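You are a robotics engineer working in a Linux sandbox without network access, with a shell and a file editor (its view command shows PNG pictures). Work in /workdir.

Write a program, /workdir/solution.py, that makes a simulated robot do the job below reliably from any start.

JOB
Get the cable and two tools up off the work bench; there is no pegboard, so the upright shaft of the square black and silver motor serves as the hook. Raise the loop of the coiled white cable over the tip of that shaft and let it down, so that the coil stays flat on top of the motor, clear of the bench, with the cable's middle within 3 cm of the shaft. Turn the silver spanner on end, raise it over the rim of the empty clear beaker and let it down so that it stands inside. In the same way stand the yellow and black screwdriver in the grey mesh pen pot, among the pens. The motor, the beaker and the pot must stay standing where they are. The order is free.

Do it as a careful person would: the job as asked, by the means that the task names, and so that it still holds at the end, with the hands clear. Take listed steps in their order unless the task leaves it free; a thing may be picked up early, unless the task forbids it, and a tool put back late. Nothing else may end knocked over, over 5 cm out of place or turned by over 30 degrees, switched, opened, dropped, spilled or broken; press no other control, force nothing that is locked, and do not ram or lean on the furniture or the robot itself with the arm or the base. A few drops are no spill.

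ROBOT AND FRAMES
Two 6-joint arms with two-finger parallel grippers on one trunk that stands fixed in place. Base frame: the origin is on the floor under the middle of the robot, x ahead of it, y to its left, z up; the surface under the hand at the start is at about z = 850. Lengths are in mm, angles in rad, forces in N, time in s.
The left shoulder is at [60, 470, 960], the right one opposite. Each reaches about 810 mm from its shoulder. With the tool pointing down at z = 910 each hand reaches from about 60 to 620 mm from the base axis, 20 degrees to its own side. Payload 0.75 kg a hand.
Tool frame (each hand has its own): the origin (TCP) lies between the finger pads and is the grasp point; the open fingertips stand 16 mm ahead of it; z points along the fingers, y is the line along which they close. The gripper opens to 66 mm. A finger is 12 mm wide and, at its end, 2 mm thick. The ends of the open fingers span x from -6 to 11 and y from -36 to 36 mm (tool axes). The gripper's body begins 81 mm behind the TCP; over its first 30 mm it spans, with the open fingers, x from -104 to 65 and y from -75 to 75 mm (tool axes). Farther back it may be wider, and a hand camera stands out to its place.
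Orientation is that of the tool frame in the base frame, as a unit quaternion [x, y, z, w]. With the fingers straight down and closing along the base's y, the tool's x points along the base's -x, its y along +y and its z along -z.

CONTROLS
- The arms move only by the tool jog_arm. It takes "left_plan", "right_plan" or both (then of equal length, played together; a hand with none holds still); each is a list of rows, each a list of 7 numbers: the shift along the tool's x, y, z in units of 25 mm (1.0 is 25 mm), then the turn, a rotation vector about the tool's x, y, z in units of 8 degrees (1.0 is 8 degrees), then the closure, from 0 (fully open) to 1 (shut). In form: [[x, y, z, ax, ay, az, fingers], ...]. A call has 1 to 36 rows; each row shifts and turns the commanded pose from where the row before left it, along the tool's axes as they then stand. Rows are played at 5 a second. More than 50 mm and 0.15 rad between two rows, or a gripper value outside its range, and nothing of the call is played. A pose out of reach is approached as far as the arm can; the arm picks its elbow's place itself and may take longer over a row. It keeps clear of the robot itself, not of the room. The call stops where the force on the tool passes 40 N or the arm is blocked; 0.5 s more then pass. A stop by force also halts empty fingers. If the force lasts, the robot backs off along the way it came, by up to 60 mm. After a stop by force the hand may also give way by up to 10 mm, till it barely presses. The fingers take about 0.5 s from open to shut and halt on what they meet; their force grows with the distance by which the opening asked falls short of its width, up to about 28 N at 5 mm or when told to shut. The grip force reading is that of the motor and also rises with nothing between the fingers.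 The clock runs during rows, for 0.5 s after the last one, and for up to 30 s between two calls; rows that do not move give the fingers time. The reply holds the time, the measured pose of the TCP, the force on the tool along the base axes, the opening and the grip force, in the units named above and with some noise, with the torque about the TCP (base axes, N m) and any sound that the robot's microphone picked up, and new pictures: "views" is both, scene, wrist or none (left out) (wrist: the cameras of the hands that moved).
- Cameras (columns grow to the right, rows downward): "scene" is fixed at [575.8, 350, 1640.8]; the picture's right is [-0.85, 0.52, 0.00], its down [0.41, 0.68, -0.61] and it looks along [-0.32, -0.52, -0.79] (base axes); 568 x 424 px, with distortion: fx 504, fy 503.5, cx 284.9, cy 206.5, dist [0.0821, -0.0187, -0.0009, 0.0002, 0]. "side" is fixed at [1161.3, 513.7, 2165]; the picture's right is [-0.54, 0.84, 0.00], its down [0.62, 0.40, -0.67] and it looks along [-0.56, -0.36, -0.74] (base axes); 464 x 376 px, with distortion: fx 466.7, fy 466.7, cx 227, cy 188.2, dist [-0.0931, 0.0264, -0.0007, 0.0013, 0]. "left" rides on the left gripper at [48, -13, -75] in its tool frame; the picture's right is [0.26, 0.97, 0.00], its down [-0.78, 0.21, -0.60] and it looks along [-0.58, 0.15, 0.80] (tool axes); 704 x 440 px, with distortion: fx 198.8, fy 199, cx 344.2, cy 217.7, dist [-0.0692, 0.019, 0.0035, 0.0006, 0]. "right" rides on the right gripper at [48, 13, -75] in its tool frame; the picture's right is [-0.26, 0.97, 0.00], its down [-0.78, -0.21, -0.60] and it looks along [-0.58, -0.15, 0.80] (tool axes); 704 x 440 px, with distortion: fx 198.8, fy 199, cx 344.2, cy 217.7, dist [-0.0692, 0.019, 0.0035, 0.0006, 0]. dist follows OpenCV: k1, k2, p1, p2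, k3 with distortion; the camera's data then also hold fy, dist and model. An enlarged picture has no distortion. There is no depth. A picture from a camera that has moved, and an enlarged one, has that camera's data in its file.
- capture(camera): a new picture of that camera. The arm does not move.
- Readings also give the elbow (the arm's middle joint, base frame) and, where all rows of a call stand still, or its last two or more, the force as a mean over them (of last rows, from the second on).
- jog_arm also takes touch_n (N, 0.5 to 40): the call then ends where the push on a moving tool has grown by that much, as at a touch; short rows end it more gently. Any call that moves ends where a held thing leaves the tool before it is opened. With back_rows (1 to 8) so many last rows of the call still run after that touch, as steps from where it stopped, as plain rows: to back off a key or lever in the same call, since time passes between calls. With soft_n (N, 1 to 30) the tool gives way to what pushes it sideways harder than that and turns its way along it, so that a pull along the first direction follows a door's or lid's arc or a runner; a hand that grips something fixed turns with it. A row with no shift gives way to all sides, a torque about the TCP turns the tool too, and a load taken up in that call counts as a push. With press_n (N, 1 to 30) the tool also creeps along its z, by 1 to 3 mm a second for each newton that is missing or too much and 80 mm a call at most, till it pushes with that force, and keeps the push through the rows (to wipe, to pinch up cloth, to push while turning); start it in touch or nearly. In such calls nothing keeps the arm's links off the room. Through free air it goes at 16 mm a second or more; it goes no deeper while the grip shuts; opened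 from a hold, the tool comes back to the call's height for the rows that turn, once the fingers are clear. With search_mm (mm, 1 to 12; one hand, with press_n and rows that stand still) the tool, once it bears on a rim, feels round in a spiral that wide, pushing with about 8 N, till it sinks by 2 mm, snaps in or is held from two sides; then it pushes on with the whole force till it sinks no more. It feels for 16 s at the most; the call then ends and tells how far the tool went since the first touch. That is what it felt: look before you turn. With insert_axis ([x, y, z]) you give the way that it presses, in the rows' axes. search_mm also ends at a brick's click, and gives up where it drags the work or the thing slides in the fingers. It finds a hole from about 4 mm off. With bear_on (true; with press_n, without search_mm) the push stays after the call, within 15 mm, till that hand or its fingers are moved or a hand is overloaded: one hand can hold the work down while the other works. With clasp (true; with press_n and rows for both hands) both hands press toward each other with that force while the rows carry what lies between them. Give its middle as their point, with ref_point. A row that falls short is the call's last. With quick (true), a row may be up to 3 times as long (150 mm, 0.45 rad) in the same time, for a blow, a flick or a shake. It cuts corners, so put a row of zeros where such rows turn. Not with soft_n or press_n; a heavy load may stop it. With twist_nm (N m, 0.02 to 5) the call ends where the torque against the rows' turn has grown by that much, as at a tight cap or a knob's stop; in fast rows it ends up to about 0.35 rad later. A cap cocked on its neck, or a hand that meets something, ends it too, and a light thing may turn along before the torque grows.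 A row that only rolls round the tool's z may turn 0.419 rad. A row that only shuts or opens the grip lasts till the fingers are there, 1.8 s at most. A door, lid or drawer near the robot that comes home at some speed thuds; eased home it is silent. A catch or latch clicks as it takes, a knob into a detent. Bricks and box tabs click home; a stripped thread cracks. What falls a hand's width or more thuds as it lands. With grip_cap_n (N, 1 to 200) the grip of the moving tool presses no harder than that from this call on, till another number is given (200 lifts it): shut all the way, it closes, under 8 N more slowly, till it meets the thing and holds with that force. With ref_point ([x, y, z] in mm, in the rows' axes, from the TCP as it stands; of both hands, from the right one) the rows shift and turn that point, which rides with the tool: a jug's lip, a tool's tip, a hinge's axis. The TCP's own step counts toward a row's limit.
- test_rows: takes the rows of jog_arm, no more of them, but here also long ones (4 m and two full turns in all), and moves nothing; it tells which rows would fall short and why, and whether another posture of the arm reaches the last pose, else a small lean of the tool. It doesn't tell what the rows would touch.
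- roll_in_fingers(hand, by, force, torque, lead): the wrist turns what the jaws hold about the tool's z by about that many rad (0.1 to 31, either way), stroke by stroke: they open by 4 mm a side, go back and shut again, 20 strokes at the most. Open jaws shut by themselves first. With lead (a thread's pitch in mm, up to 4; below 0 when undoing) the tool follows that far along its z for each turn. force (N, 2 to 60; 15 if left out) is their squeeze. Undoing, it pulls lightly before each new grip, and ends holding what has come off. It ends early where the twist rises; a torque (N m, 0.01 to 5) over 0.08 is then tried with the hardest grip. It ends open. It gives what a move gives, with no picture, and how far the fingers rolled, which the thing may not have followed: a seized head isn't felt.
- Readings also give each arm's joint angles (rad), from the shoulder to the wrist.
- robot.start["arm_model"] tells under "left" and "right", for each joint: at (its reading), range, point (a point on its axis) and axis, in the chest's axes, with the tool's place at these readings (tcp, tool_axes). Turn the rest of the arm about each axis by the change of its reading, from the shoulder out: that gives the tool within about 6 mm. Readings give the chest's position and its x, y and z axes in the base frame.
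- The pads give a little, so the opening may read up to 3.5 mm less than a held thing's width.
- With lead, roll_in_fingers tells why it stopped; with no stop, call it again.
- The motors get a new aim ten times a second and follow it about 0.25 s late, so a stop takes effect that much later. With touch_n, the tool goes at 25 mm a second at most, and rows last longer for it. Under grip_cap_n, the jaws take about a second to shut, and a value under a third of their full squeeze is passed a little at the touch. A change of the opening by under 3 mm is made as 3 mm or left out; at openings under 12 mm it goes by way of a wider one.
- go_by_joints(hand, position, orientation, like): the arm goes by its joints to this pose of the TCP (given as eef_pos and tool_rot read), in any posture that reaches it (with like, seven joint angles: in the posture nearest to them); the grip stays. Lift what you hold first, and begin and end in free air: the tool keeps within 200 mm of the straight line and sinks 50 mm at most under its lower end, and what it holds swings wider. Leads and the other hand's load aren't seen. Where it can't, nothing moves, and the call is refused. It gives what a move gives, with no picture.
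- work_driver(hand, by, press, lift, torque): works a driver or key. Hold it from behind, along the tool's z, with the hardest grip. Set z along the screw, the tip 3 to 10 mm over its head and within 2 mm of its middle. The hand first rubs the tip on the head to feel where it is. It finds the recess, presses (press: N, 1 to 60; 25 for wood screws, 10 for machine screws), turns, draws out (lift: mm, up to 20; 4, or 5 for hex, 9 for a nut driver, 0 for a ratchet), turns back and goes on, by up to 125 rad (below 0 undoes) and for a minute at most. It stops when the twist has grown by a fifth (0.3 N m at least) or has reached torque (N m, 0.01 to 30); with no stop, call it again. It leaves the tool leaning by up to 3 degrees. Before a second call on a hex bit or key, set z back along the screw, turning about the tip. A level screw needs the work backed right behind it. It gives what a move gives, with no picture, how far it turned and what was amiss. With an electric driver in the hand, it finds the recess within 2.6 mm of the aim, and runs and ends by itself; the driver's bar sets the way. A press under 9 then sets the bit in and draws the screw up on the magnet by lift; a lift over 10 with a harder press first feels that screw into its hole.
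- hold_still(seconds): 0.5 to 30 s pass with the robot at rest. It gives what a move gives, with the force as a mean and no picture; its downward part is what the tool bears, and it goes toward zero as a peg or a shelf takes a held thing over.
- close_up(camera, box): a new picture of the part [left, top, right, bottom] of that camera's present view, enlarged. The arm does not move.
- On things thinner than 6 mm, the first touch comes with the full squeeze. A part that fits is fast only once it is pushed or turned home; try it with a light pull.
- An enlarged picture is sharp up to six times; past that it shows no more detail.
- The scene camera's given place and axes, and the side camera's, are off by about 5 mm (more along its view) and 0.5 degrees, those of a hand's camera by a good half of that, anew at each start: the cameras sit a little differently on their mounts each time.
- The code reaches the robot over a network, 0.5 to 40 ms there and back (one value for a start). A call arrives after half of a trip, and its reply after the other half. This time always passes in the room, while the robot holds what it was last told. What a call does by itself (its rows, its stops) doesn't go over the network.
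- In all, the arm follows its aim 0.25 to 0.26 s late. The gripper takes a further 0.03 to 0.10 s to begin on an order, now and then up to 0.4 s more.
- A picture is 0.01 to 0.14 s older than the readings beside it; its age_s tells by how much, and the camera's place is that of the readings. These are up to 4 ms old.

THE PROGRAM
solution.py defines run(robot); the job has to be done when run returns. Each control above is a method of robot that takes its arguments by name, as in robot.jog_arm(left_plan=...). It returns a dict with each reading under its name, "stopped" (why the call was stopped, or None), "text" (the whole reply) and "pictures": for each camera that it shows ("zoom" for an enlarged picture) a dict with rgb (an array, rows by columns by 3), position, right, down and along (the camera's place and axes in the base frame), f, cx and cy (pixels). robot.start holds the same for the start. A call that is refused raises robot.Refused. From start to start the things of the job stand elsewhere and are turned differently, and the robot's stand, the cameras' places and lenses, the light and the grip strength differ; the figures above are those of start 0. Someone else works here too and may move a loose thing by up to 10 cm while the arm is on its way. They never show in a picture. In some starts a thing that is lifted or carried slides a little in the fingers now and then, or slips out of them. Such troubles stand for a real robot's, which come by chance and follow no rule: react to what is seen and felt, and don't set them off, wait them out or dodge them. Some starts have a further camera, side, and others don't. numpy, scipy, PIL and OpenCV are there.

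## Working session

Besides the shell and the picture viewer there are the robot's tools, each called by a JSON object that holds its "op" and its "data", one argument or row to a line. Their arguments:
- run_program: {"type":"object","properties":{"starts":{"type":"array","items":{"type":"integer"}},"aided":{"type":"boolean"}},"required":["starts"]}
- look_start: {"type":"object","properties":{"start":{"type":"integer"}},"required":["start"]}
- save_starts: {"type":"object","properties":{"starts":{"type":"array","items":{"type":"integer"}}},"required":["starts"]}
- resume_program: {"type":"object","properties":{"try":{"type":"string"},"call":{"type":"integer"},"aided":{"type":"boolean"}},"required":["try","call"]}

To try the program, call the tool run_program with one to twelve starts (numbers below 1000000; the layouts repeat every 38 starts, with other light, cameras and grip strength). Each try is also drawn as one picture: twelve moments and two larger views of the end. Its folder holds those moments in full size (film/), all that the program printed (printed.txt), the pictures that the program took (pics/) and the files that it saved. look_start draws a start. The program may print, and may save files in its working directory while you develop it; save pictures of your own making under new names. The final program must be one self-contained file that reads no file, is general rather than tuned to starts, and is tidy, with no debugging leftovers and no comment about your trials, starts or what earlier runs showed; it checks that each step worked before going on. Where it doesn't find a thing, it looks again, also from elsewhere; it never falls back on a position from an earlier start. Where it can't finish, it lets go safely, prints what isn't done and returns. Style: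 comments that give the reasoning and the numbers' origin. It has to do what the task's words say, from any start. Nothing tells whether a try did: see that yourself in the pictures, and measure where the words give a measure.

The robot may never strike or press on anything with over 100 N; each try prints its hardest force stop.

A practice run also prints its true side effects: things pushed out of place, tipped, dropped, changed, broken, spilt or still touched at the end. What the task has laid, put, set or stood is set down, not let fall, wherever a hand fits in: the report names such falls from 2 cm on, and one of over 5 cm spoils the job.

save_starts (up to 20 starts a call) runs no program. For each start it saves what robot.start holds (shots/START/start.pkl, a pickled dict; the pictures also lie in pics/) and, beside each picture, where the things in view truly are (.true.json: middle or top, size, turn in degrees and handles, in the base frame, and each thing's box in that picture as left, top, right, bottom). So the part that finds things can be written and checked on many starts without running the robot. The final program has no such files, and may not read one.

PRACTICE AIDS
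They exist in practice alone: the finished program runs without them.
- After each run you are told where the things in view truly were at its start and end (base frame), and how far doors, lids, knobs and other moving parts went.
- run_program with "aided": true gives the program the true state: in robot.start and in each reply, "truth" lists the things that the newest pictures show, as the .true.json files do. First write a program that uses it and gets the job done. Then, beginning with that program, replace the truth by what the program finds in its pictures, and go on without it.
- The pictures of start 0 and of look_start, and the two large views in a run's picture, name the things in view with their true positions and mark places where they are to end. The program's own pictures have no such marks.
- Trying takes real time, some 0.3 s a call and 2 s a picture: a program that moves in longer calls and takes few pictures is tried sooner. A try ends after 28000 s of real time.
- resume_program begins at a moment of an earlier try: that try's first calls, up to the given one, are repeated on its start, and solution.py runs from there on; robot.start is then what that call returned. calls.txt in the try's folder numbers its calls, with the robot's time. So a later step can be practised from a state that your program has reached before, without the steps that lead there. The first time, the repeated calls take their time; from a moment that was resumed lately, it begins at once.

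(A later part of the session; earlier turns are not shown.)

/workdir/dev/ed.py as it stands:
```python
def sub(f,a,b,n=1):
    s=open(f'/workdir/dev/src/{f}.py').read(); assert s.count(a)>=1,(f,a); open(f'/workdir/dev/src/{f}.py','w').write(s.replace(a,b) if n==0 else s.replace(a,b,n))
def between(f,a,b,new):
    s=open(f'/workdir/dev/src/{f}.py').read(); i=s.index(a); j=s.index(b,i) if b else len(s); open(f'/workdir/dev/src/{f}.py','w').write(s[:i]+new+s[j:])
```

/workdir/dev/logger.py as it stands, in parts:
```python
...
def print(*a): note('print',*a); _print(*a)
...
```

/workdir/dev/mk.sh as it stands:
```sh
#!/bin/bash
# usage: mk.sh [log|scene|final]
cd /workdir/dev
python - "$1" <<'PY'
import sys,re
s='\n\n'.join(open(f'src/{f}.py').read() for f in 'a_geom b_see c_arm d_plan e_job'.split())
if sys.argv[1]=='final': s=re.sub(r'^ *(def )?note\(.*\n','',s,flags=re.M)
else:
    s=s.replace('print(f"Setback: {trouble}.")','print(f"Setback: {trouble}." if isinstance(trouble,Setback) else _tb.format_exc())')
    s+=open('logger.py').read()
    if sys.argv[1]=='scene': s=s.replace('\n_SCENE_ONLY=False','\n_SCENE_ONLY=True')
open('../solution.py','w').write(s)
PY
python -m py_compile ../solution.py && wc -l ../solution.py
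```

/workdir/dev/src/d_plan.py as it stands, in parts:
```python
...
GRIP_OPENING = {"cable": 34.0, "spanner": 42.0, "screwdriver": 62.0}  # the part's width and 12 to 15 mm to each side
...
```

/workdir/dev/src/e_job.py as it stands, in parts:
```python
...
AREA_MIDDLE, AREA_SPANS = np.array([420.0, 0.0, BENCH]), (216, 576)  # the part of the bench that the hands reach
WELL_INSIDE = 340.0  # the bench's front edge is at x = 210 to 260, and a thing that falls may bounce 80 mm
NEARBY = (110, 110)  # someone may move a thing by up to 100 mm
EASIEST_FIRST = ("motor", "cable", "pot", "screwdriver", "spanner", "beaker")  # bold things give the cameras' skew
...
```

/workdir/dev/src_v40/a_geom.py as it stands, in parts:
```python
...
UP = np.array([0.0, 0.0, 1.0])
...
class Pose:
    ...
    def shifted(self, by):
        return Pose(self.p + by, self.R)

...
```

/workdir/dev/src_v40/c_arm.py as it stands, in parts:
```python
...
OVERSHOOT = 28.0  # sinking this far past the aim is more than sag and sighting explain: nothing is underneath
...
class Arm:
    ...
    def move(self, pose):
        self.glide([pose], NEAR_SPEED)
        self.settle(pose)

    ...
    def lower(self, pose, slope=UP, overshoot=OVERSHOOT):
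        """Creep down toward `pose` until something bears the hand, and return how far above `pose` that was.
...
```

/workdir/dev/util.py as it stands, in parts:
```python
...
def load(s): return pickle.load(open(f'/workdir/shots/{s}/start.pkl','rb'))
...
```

View /workdir/runs/041_start700/film.png

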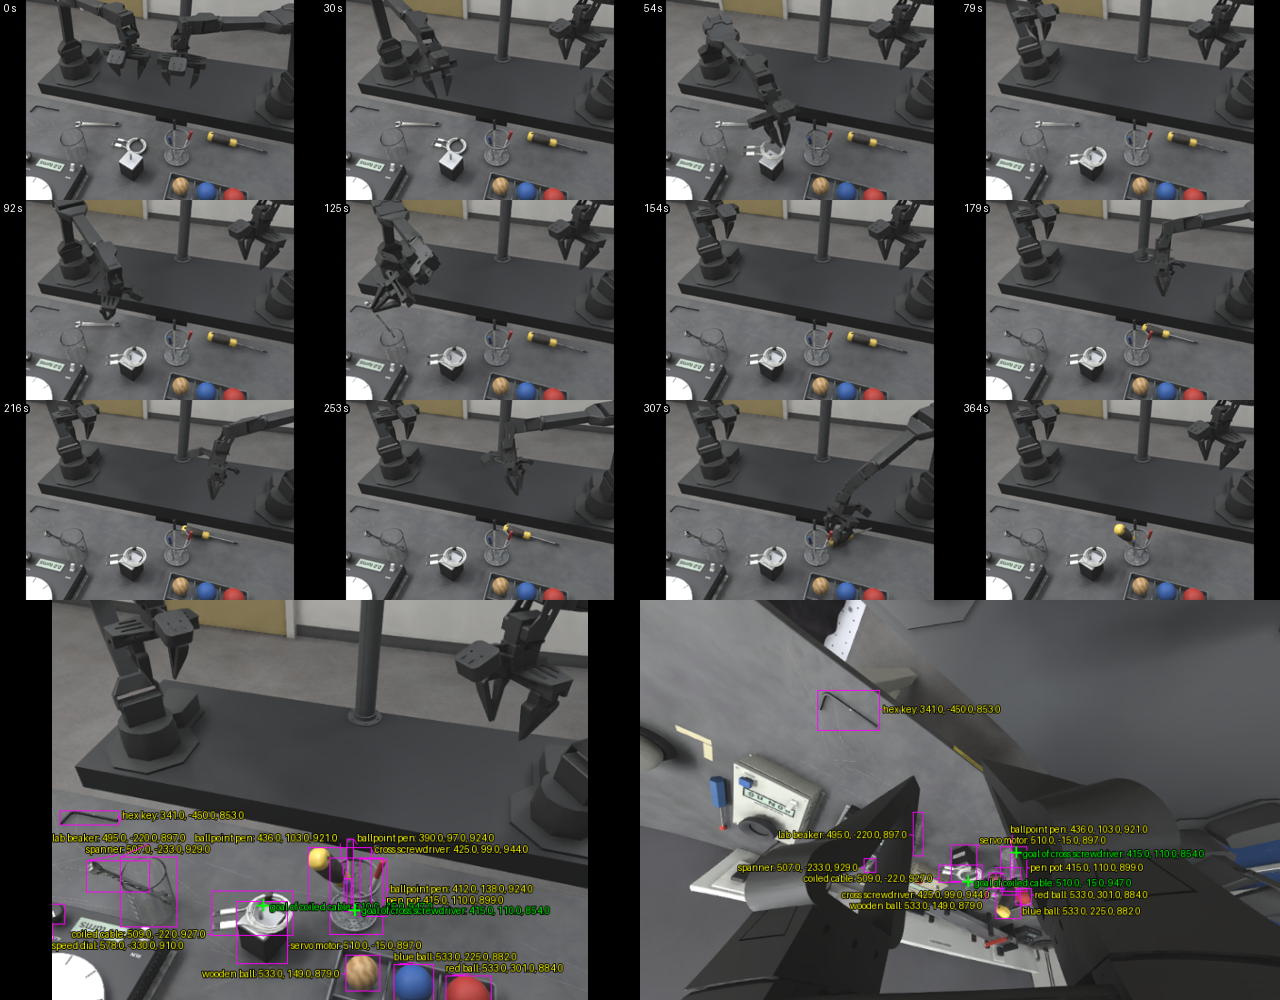

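```bash
cd /workdir/dev; cat src/c_arm.py | sed -n 1,140p; python lg.py 041_start700 100 215 | cut -c1-200 | grep -B7 -A10 "# down" | head -90
```

```text
# ----------------------------------------------------------------------------------------------------------------------
# Moving an arm
# ----------------------------------------------------------------------------------------------------------------------

class Setback(Exception):
    """A step did not work out."""


OPEN = 66.0  # the gripper's full opening
OVERSHOOT = 28.0  # sinking this far past the aim is more than sag and sighting explain: nothing is underneath
# Speeds, in mm to a row; rows are played at 5 a second.
FREE_SPEED, CARRY_SPEED, NEAR_SPEED, EASE_SPEED = 35.0, 22.0, 18.0, 6.0


class Arm:
    """One arm, moved by poses in the base frame.

    `pose` is the reading plus `offset`, the correction that the latest sight or touch gave for this posture.
    `aim` is the commanded pose, from which the next rows count.
    """

    def __init__(self, robot, side):
        self.robot, self.side = robot, side
        start = robot.start
        self.shoulder = np.array(start["chest position"]) + start["arm_model"][side]["point"][1]
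        self.offset = np.zeros(3)
        self.closure = 0.0
        self.shapes = {}
        self.read(start)
        self.aim = self.pose

    def read(self, reply):
        self.pose = Pose(reply[self.side + "_eef_pos"] + self.offset,
                         Rotation.from_quat(reply[self.side + "_tool_rot"]).as_matrix())
        self.opening = reply[self.side + "_gripper_width"]

    def correct(self, by):
        """Note that the hand is `by` away from where it was thought to be. Over 60 mm in all is not believed."""
        by = np.clip(self.offset + by, -60, 60) - self.offset
        self.offset, self.shoulder = self.offset + by, self.shoulder + by
        self.pose, self.aim = self.pose.shifted(by), self.aim.shifted(by)

    def joints(self, pose):
        return inverse(self.shoulder, pose)

    def slack(self, pose):
        return joint_room(self.joints(pose))

    def shape(self, opening):
        """Points that fill the fingers, and points that fill the rest of the hand, in the tool frame."""
        key = round(opening / 4)
        if key not in self.shapes:
            blocks = [fill(block) for block in hand_blocks(self.side, 4 * key)]
            self.shapes[key] = np.concatenate(blocks[:4]), np.concatenate(blocks[4:])
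        return self.shapes[key]

    def solids(self):
        """The hand's blocks and the arm's two links (70 mm thick), where they are now."""
        elbow = forward(self.shoulder, self.joints(self.pose))[1]
        wrist = self.pose.apply((0, 0, -HAND))
        cube = 35 * np.array(list(itertools.product((-1, 1), repeat=3)))
        links = [np.concatenate([elbow + cube, end + cube]) for end in (self.shoulder, wrist)]
        return [self.pose.apply(fill(block)) for block in hand_blocks(self.side, self.opening)] + links

    def holds(self):
        return self.closure == 1 and self.opening > 1

    def play(self, poses, closures=None, **options):
        """Go through these poses, one to a row. Any stop, such as by force or for a lost load, is a setback."""
        rows, last = [], self.aim
        for pose, closure in zip(poses, closures or [self.closure] * len(poses)):
            step = last.inverse() @ pose
            twist = np.degrees(turn_between(np.eye(3), step.R))
            rows.append([*(step.p / 25).tolist(), *(twist / 8).tolist(), closure])  # jog_arm's units
            last = pose
        self.closure = rows[-1][6]
        for first in range(0, len(rows), 36):
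            reply = self.robot.jog_arm(**{self.side + "_plan": rows[first:first + 36]}, views="none", **options)
            self.read(reply)
            if reply["stopped"]:
                self.aim = self.pose
                raise Setback(f"the {self.side} arm was {reply['stopped']}")
        # The place counts on from the reading, so that each move makes up for the sag that the one before has left.
        self.aim = Pose(self.pose.p, last.R)

    def glide(self, poses, speed):
        """Follow a path, easing in and out so that a held thing is not shaken loose. `speed` is the top speed."""
        sag = self.aim.R @ self.pose.R.T
        poses = [self.aim] + [Pose(pose.p, sag @ pose.R) for pose in poses]
        lengths = np.cumsum([0] + [stride(a, b) for a, b in zip(poses, poses[1:])])
        count = int(1.5 * lengths[-1] / speed) + 1  # the cubic below peaks at 1.5 times its mean speed
        t = np.arange(1, count + 1) / count
        places = np.interp((3 * t ** 2 - 2 * t ** 3) * lengths[-1], lengths, np.arange(len(poses)))
        first = np.minimum(places.astype(int), len(poses) - 2)
        self.play([poses[i].toward(poses[i + 1], s - i) for i, s in zip(first, places)])

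    def settle(self, pose):
        """The soft joints stop short, so ask again until the hand is there. Heights are left to touch."""
        for _ in range(3):
            if flat_distance(pose.p, self.pose.p) < 2.5 and abs(pose.p[2] - self.pose.p[2]) < 8:
                break
            self.glide([pose], NEAR_SPEED)

    def move(self, pose):
        self.glide([pose], NEAR_SPEED)
        self.settle(pose)

    def release(self, opening):
        """Open the fingers. The rise takes off the push of the set-down, or the hand would drop as it lets go."""
        self.play([self.aim.shifted(lift * UP) for lift in (5, 10, 15)], [1 - opening / OPEN] * 3)

    def press(self, rows, closure, slope=UP):
        """Creep down against `slope`. With friction on top, 3 N is still too little to tip or harm anything."""
        self.play([self.aim] * rows, [closure] * rows, press_n=3, insert_axis=(-unit(slope) @ self.aim.R).tolist())

    def shut(self):
        """Close the fingers with their tips kept on the bench. A stop by force halts them, so then ask once more."""
        try:
            self.press(6, 1.0)
        except Setback:
            self.play([self.aim] * 5, [1.0] * 5)

    def lower(self, pose, slope=UP, overshoot=OVERSHOOT):
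        """Creep down toward `pose` until something bears the hand, and return how far above `pose` that was.

        Friction hides a light touch in the force reading, so resting is told by the hand's not sinking any more.
        Through free air it makes 1.5 mm a row or more, and under 0.2 mm it is at rest. Between the strokes it is
        brought back onto its line while there is still room for that.
        """
        for stroke in range(12):
            height = self.pose.p[2]
            rows = int(np.clip((height - pose.p[2]) / 1.5 + 4, 6, 16))
            self.press(rows, self.closure, slope)
            short = self.pose.p[2] - pose.p[2]
            if (stroke and height - self.pose.p[2] < 0.2 * rows) or short < -overshoot:
                break
            on_line = pose.shifted(short * slope)
            if short > 20 and flat_distance(self.pose.p, on_line.p) > 4:
                self.glide([on_line], NEAR_SPEED)
        return short
120 capture left
     # hover screwdriver 0.61 0.51 <307 202 865 az87 el0> <316 195 865 az87 el0> P <299 130 925 az90 el9> 0.61  TRUE [299 207 865] 88
121 t188 l 3  d31 c0.06 [281.1 145.7 895.3] w 61.9 F [-3.2  6.9  3.6] 
122 t189 l 1  d4 c0.06 [284.6 144.6 895.2] w 61.9 F [-1.6 -0.6  3.6] 
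123 t193 l 16 P d0 c0.06 [286.7 142.7 878.5] w 61.9 F [ 0.8 -3.2  6.2] 
124 t194 l 6 P d0 c0.06 [286.8 143.2 871.4] w 61.9 F [ 0.2 -2.9  7. ] 
125 t196 l 6 P d0 c0.06 [287.1 142.7 862.4] w 61.9 F [ 0.5 -2.2  6.7] 
     # down screwdriver -13.61 <300 129 876 az90 el9> <302 126 862 az90 el8>  TRUE [299 207 865] 88
126 t198 l 4  d44 c0.06 [284.6 149.9 887.2] w 61.9 F [-0.7  0.8 -9.7] 
127 t198 l 1  d9 c0.06 [286.4 143.3 887. ] w 61.9 F [ 2.7 -9.7 -0.5] 
128 t199 l 1  d8 c0.06 [286.7 143.7 885.1] w 61.9 F [ 2.9 -5.2  3. ] 
129 capture left
     # hover screwdriver 0.51 0.31 <307 202 865 az87 el0> <313 200 865 az87 el0> P <301 127 885 az90 el8> 0.51  TRUE [299 207 865] 88
130 t201 l 6 P d0 c1.00 [286.2 141.7 891.3] w 0.0 F [-2.2 -1.2  8.2] 
     # shut screwdriver 0.00 <295 128 891 az90 el7>  TRUE [306 205 869] 83
131 t202 l 3  d15 c0.06 [283.6 147.7 891.5] w 61.9 F [-0.6  4.5 -7. ] 
     # print Setback: the fingers did not close well on the screwdriver. 
132 t205 l 10  d119 c0.06 [ 285.2  145.5 1005.7] w 61.9 F [ 0.9  0.6 -8.9] 
--
151 t223 l 1  d9 c0.06 [285.6 154.  925.5] w 61.9 F [ 0.6 -2.6  5.6] 
152 capture left
     # hover screwdriver 0.56 0.41 <310 202 865 az89 el0> <322 194 865 az89 el0> P <307 130 926 az89 el0> 0.56  TRUE [306 206 865] 89
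153 t224 l 3  d32 c0.06 [296.1 147.9 893.8] w 61.9 F [-0.5 -3.2  6.6] 
154 t228 l 16 P d0 c0.06 [296.1 147.9 874.9] w 61.9 F [ 0.8 -1.9  6.6] 
155 t230 l 6 P d0 c0.06 [296.7 147.5 867.8] w 61.9 F [ 0.4 -2.8  6.6] 
156 t232 l 6 P d0 c0.06 [296.4 148.1 860.4] w 61.9 F [-0.3 -2.1  6.9] 
     # down screwdriver -15.01 <305 131 875 az89 el0> <306 132 860 az88 el0>  TRUE [306 206 865] 88
157 t233 l 4  d45 c0.06 [294.2 154.1 889.3] w 61.9 F [ -0.8   0.3 -10. ] 
158 t234 l 2  d13 c0.06 [300.4 143.5 891.9] w 61.9 F [ 0.5 -1.5  3.7] 
159 t235 l 2  d15 c0.06 [297.  146.5 881.4] w 61.9 F [ 1.4 -2.6  5.5] 
160 capture left
     # hover screwdriver 0.46 0.27 <310 202 865 az89 el0> <312 208 865 az90 el0> P <306 130 881 az89 el0> 0.46  TRUE [306 207 865] 87
161 t237 l 6 P d0 c1.00 [297.3 146.3 880.9] w 31.3 F [-1.4  4.3  8.2] 
     # shut screwdriver 31.30 <305 124 881 az88 el0>  TRUE [303 206 869] 86
162 t240 l 11  d130 c1.00 [292.9 149.1 919.7] w 0.0 F [ 1.1 -1.9  0.7] stopped in row 6 (left hand): the held thing left the tool; the comman
     # print Setback: the left arm was stopped in row 6 (left hand): the held thing left the tool; the commanded pose is now the measured one. 
163 t242 l 8  d90 c1.00 [292.1 149.5 997.4] w 0.0 F [-0.1 -0.7 -8.9] 
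--
180 t258 l 1  d7 c0.06 [277.2 152.9 995.9] w 61.6 F [ 0.5 -3.4  6. ] 
181 t260 l 6  d70 c0.06 [279.  152.5 927.4] w 61.6 F [-0.1 -2.3  6.1] 
182 capture left
     # hover screwdriver 0.69 0.71 <310 206 865 az85 el0> <320 198 865 az85 el0> P <303 130 927 az91 el19> 0.70  TRUE [304 211 865] 87
183 t261 l 3  d33 c0.06 [286.  145.9 895.3] w 61.6 F [-2.2  1.7  4.3] 
184 t264 l 16 P d0 c0.06 [287.1 144.9 872.6] w 61.6 F [-0.4 -3.   5.6] 
185 t266 l 6 P d0 c0.06 [287.4 144.6 862.9] w 61.6 F [ 0.3 -3.4  5.7] 
     # down screwdriver -13.22 <301 131 876 az92 el18> <302 131 863 az92 el18>  TRUE [304 211 865] 86
186 t268 l 4  d43 c0.06 [285.5 151.  889.1] w 61.6 F [ -0.1   0.9 -10.1] 
187 t268 l 1  d12 c0.06 [287.8 142.4 886.1] w 61.6 F [  6.5 -13.4  -1.4] 
188 t269 l 1  d8 c0.06 [287.5 143.4 882.3] w 61.6 F [  4.8 -11.3   1.2] 
189 capture left
     # hover screwdriver 0.54 0.31 <310 206 865 az85 el0> <318 206 865 az82 el0> P <302 130 882 az91 el18> 0.53  TRUE [304 211 865] 85
190 t271 l 6 P d0 c1.00 [287.5 142.2 881.9] w 0.0 F [-0.5 -1.1  6.4] 
     # shut screwdriver 0.00 <294 128 882 az91 el17>  TRUE [297 215 865] 129
191 t272 l 3  d15 c0.06 [285.2 146.9 883.2] w 61.9 F [-1.1  3.7 -7.4] 
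     # print Setback: the fingers did not close well on the screwdriver. 
192 t275 l 11  d127 c0.06 [ 286.9  145.9 1006.2] w 61.9 F [ 0.5  0.4 -8.7] 
```

```bash
cd /workdir/dev; python - <<'E'
import glob,pickle,numpy as np,os
rows=[]
for f in sorted(glob.glob('/workdir/runs/0[2-4]*/log.pkl')):
    run=f.split('/')[-2]
    if int(run[:3])<28: continue
    try: L=pickle.load(open(f,'rb'))
    except Exception as e: continue
    last=None
    for e in L:
        if e['name']=='note':
            w=e['words']
            if w[0]=='down': last=[run,w[1],round(float(w[2]),1),np.round(w[3]['p']).astype(int).tolist(),None]; rows.append(last)
            if w[0]=='shut' and last: last[4]=w[2]
s=np.array([r[2] for r in rows]); print(len(s),np.percentile(s,[0,2,5,25,50,75,95,98,100]))
for r in rows:
    if r[2]<-7: print(r)
E
```

```text
371 [-15.    -6.1   -3.95  -0.9    0.2    1.2    3.55   7.    18.  ]
['031_start261', 'cable', -11.2, [360, 74, 867], 0.0]
['041_start700', 'screwdriver', -13.6, [300, 129, 876], 0.0]
['041_start700', 'screwdriver', -15.0, [305, 131, 875], 31.3]
['041_start700', 'screwdriver', -13.2, [301, 131, 876], 0.0]
```

```bash
cd /workdir/dev; python - <<'E'
import glob,pickle,numpy as np,os
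rows=[]
for f in sorted(glob.glob('/workdir/runs/0[0-4]*/log.pkl')):
    run=f.split('/')[-2]
    if int(run[:3])<15: continue
    try: L=pickle.load(open(f,'rb'))
    except Exception as e: continue
    last=None
    for e in L:
        if e['name']=='note':
            w=e['words']
            if w[0]=='down':
                try: last=[run,w[1],round(float(w[2]),1),np.round(w[3]['p']).astype(int).tolist(),None]; rows.append(last)
                except Exception: last=None
            if w[0]=='shut' and last: last[4]=w[2]
for r in rows:
    if r[2]<-7 or r[2]>7: print(r)
print(len(rows))
E
sed -n 303,328p src/e_job.py
```

```text
['017_start19', 'screwdriver', -26.4, [198, 264, 872], None]
['017_start19', 'screwdriver', -12.8, [201, 264, 871], None]
['017_start19', 'screwdriver', -27.0, [199, 265, 867], None]
['017_start19', 'screwdriver', -30.8, [199, 257, 872], None]
['017_start19', 'screwdriver', -9.0, [198, 255, 872], None]
['017_start19', 'screwdriver', -28.3, [199, 257, 866], None]
['017_start19', 'screwdriver', -28.9, [198, 256, 867], None]
['017_start19', 'screwdriver', -12.5, [200, 257, 867], None]
['017_start19', 'screwdriver', -29.1, [199, 257, 867], None]
['018_start19', 'screwdriver', -9.6, [198, 264, 871], 33.1]
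['021_start13', 'cable', 7.3, [375, -34, 867], 11.3]
['031_start218', 'screwdriver', 18.0, [409, 56, 867], None]
['031_start218', 'screwdriver', 17.5, [408, 54, 867], None]
['031_start218', 'screwdriver', 9.9, [402, 51, 866], 32.7]
['031_start261', 'cable', 13.8, [360, 74, 867], None]
['031_start261', 'cable', -11.2, [360, 74, 867], 0.0]
['032_start225', 'spanner', 13.1, [662, 369, 867], 0.0]
['032_start225', 'spanner', 16.2, [579, 362, 867], None]
['035_start218', 'cable', 13.1, [233, 35, 867], 0.0]
['041_start700', 'screwdriver', -13.6, [300, 129, 876], 0.0]
['041_start700', 'screwdriver', -15.0, [305, 131, 875], 31.3]
['041_start700', 'screwdriver', -13.2, [301, 131, 876], 0.0]
['041_start701', 'spanner', 7.4, [336, -263, 866], None]
592

    def straddle(self, arm, name, grip):
        """Set the open fingertips on the bench to either side of the thing, within 8 mm of the grip."""
        # The bench is met within about 7 mm of where it is expected. Twice that too high, the fingers are on a thing;
        # lower than that, they are past the bench's edge and go back to the bench's height.
        for _ in range(3):
            tool = self.things[name] @ grip
            arm.move(tool.shifted(20 * UP))
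            short = arm.lower(tool, overshoot=9)
            note("down", name, short, tool, arm.pose)
            if short > 14:
                raise Setback(f"the fingers met something above the {name}")
            if short > -9:
                arm.correct(-short * UP)
            else:
                self.rise(arm, tool.p[2] + 30)
                arm.move(tool.shifted(3 * UP))
            if not self.aim_by_wrist(arm, name):
                break
            if flat_distance((self.things[name] @ grip).p, arm.pose.p) < 8:
                return
            self.rise(arm, tool.p[2] + 20)
        raise Setback(f"the {name} is not between the fingers")

    def pick(self, name):
        arm, grip = self.approach(name)
```

```bash
cd /workdir/dev; python - <<'E'
from ed import *
sub('e_job','''        # The bench is met within about 7 mm of where it is expected. Twice that too high, the fingers are on a thing;
        # lower than that, they are past the bench's edge and go back to the bench's height.
        for _ in range(3):
            tool = self.things[name] @ grip
            arm.move(tool.shifted(20 * UP))
            short = arm.lower(tool, overshoot=9)
''','''        # The bench is mostly met within 7 mm of where it is expected. Twice that too high, the fingers are on a thing.
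        # If they sink lower where both may be past the bench's edge, they go back to the bench's expected height.
        for _ in range(3):
            tool = self.things[name] @ grip
            inner_finger = tool.p[0] + abs(tool.R[0, 1]) * GRIP_OPENING[name] / 2
            overshoot = OVERSHOOT if inner_finger > BENCH_EDGE + 15 else 9
            arm.move(tool.shifted(20 * UP))
            short = arm.lower(tool, overshoot=overshoot)
''')
sub('e_job','''            if short > -9:
''','''            if short > -overshoot:
''')
sub('e_job','''WELL_INSIDE = 340.0  # the bench's front edge is at x = 210 to 260, and a thing that falls may bounce 80 mm
''','''BENCH_EDGE = 260.0  # depending on the robot's stand, the bench begins at x = 210 to 260
WELL_INSIDE = BENCH_EDGE + 80  # a thing that falls may bounce that far
''')
E
awk 'length>120' src/*.py | grep -v "note("; ./mk.sh log
```

```text
1798 ../solution.py
```

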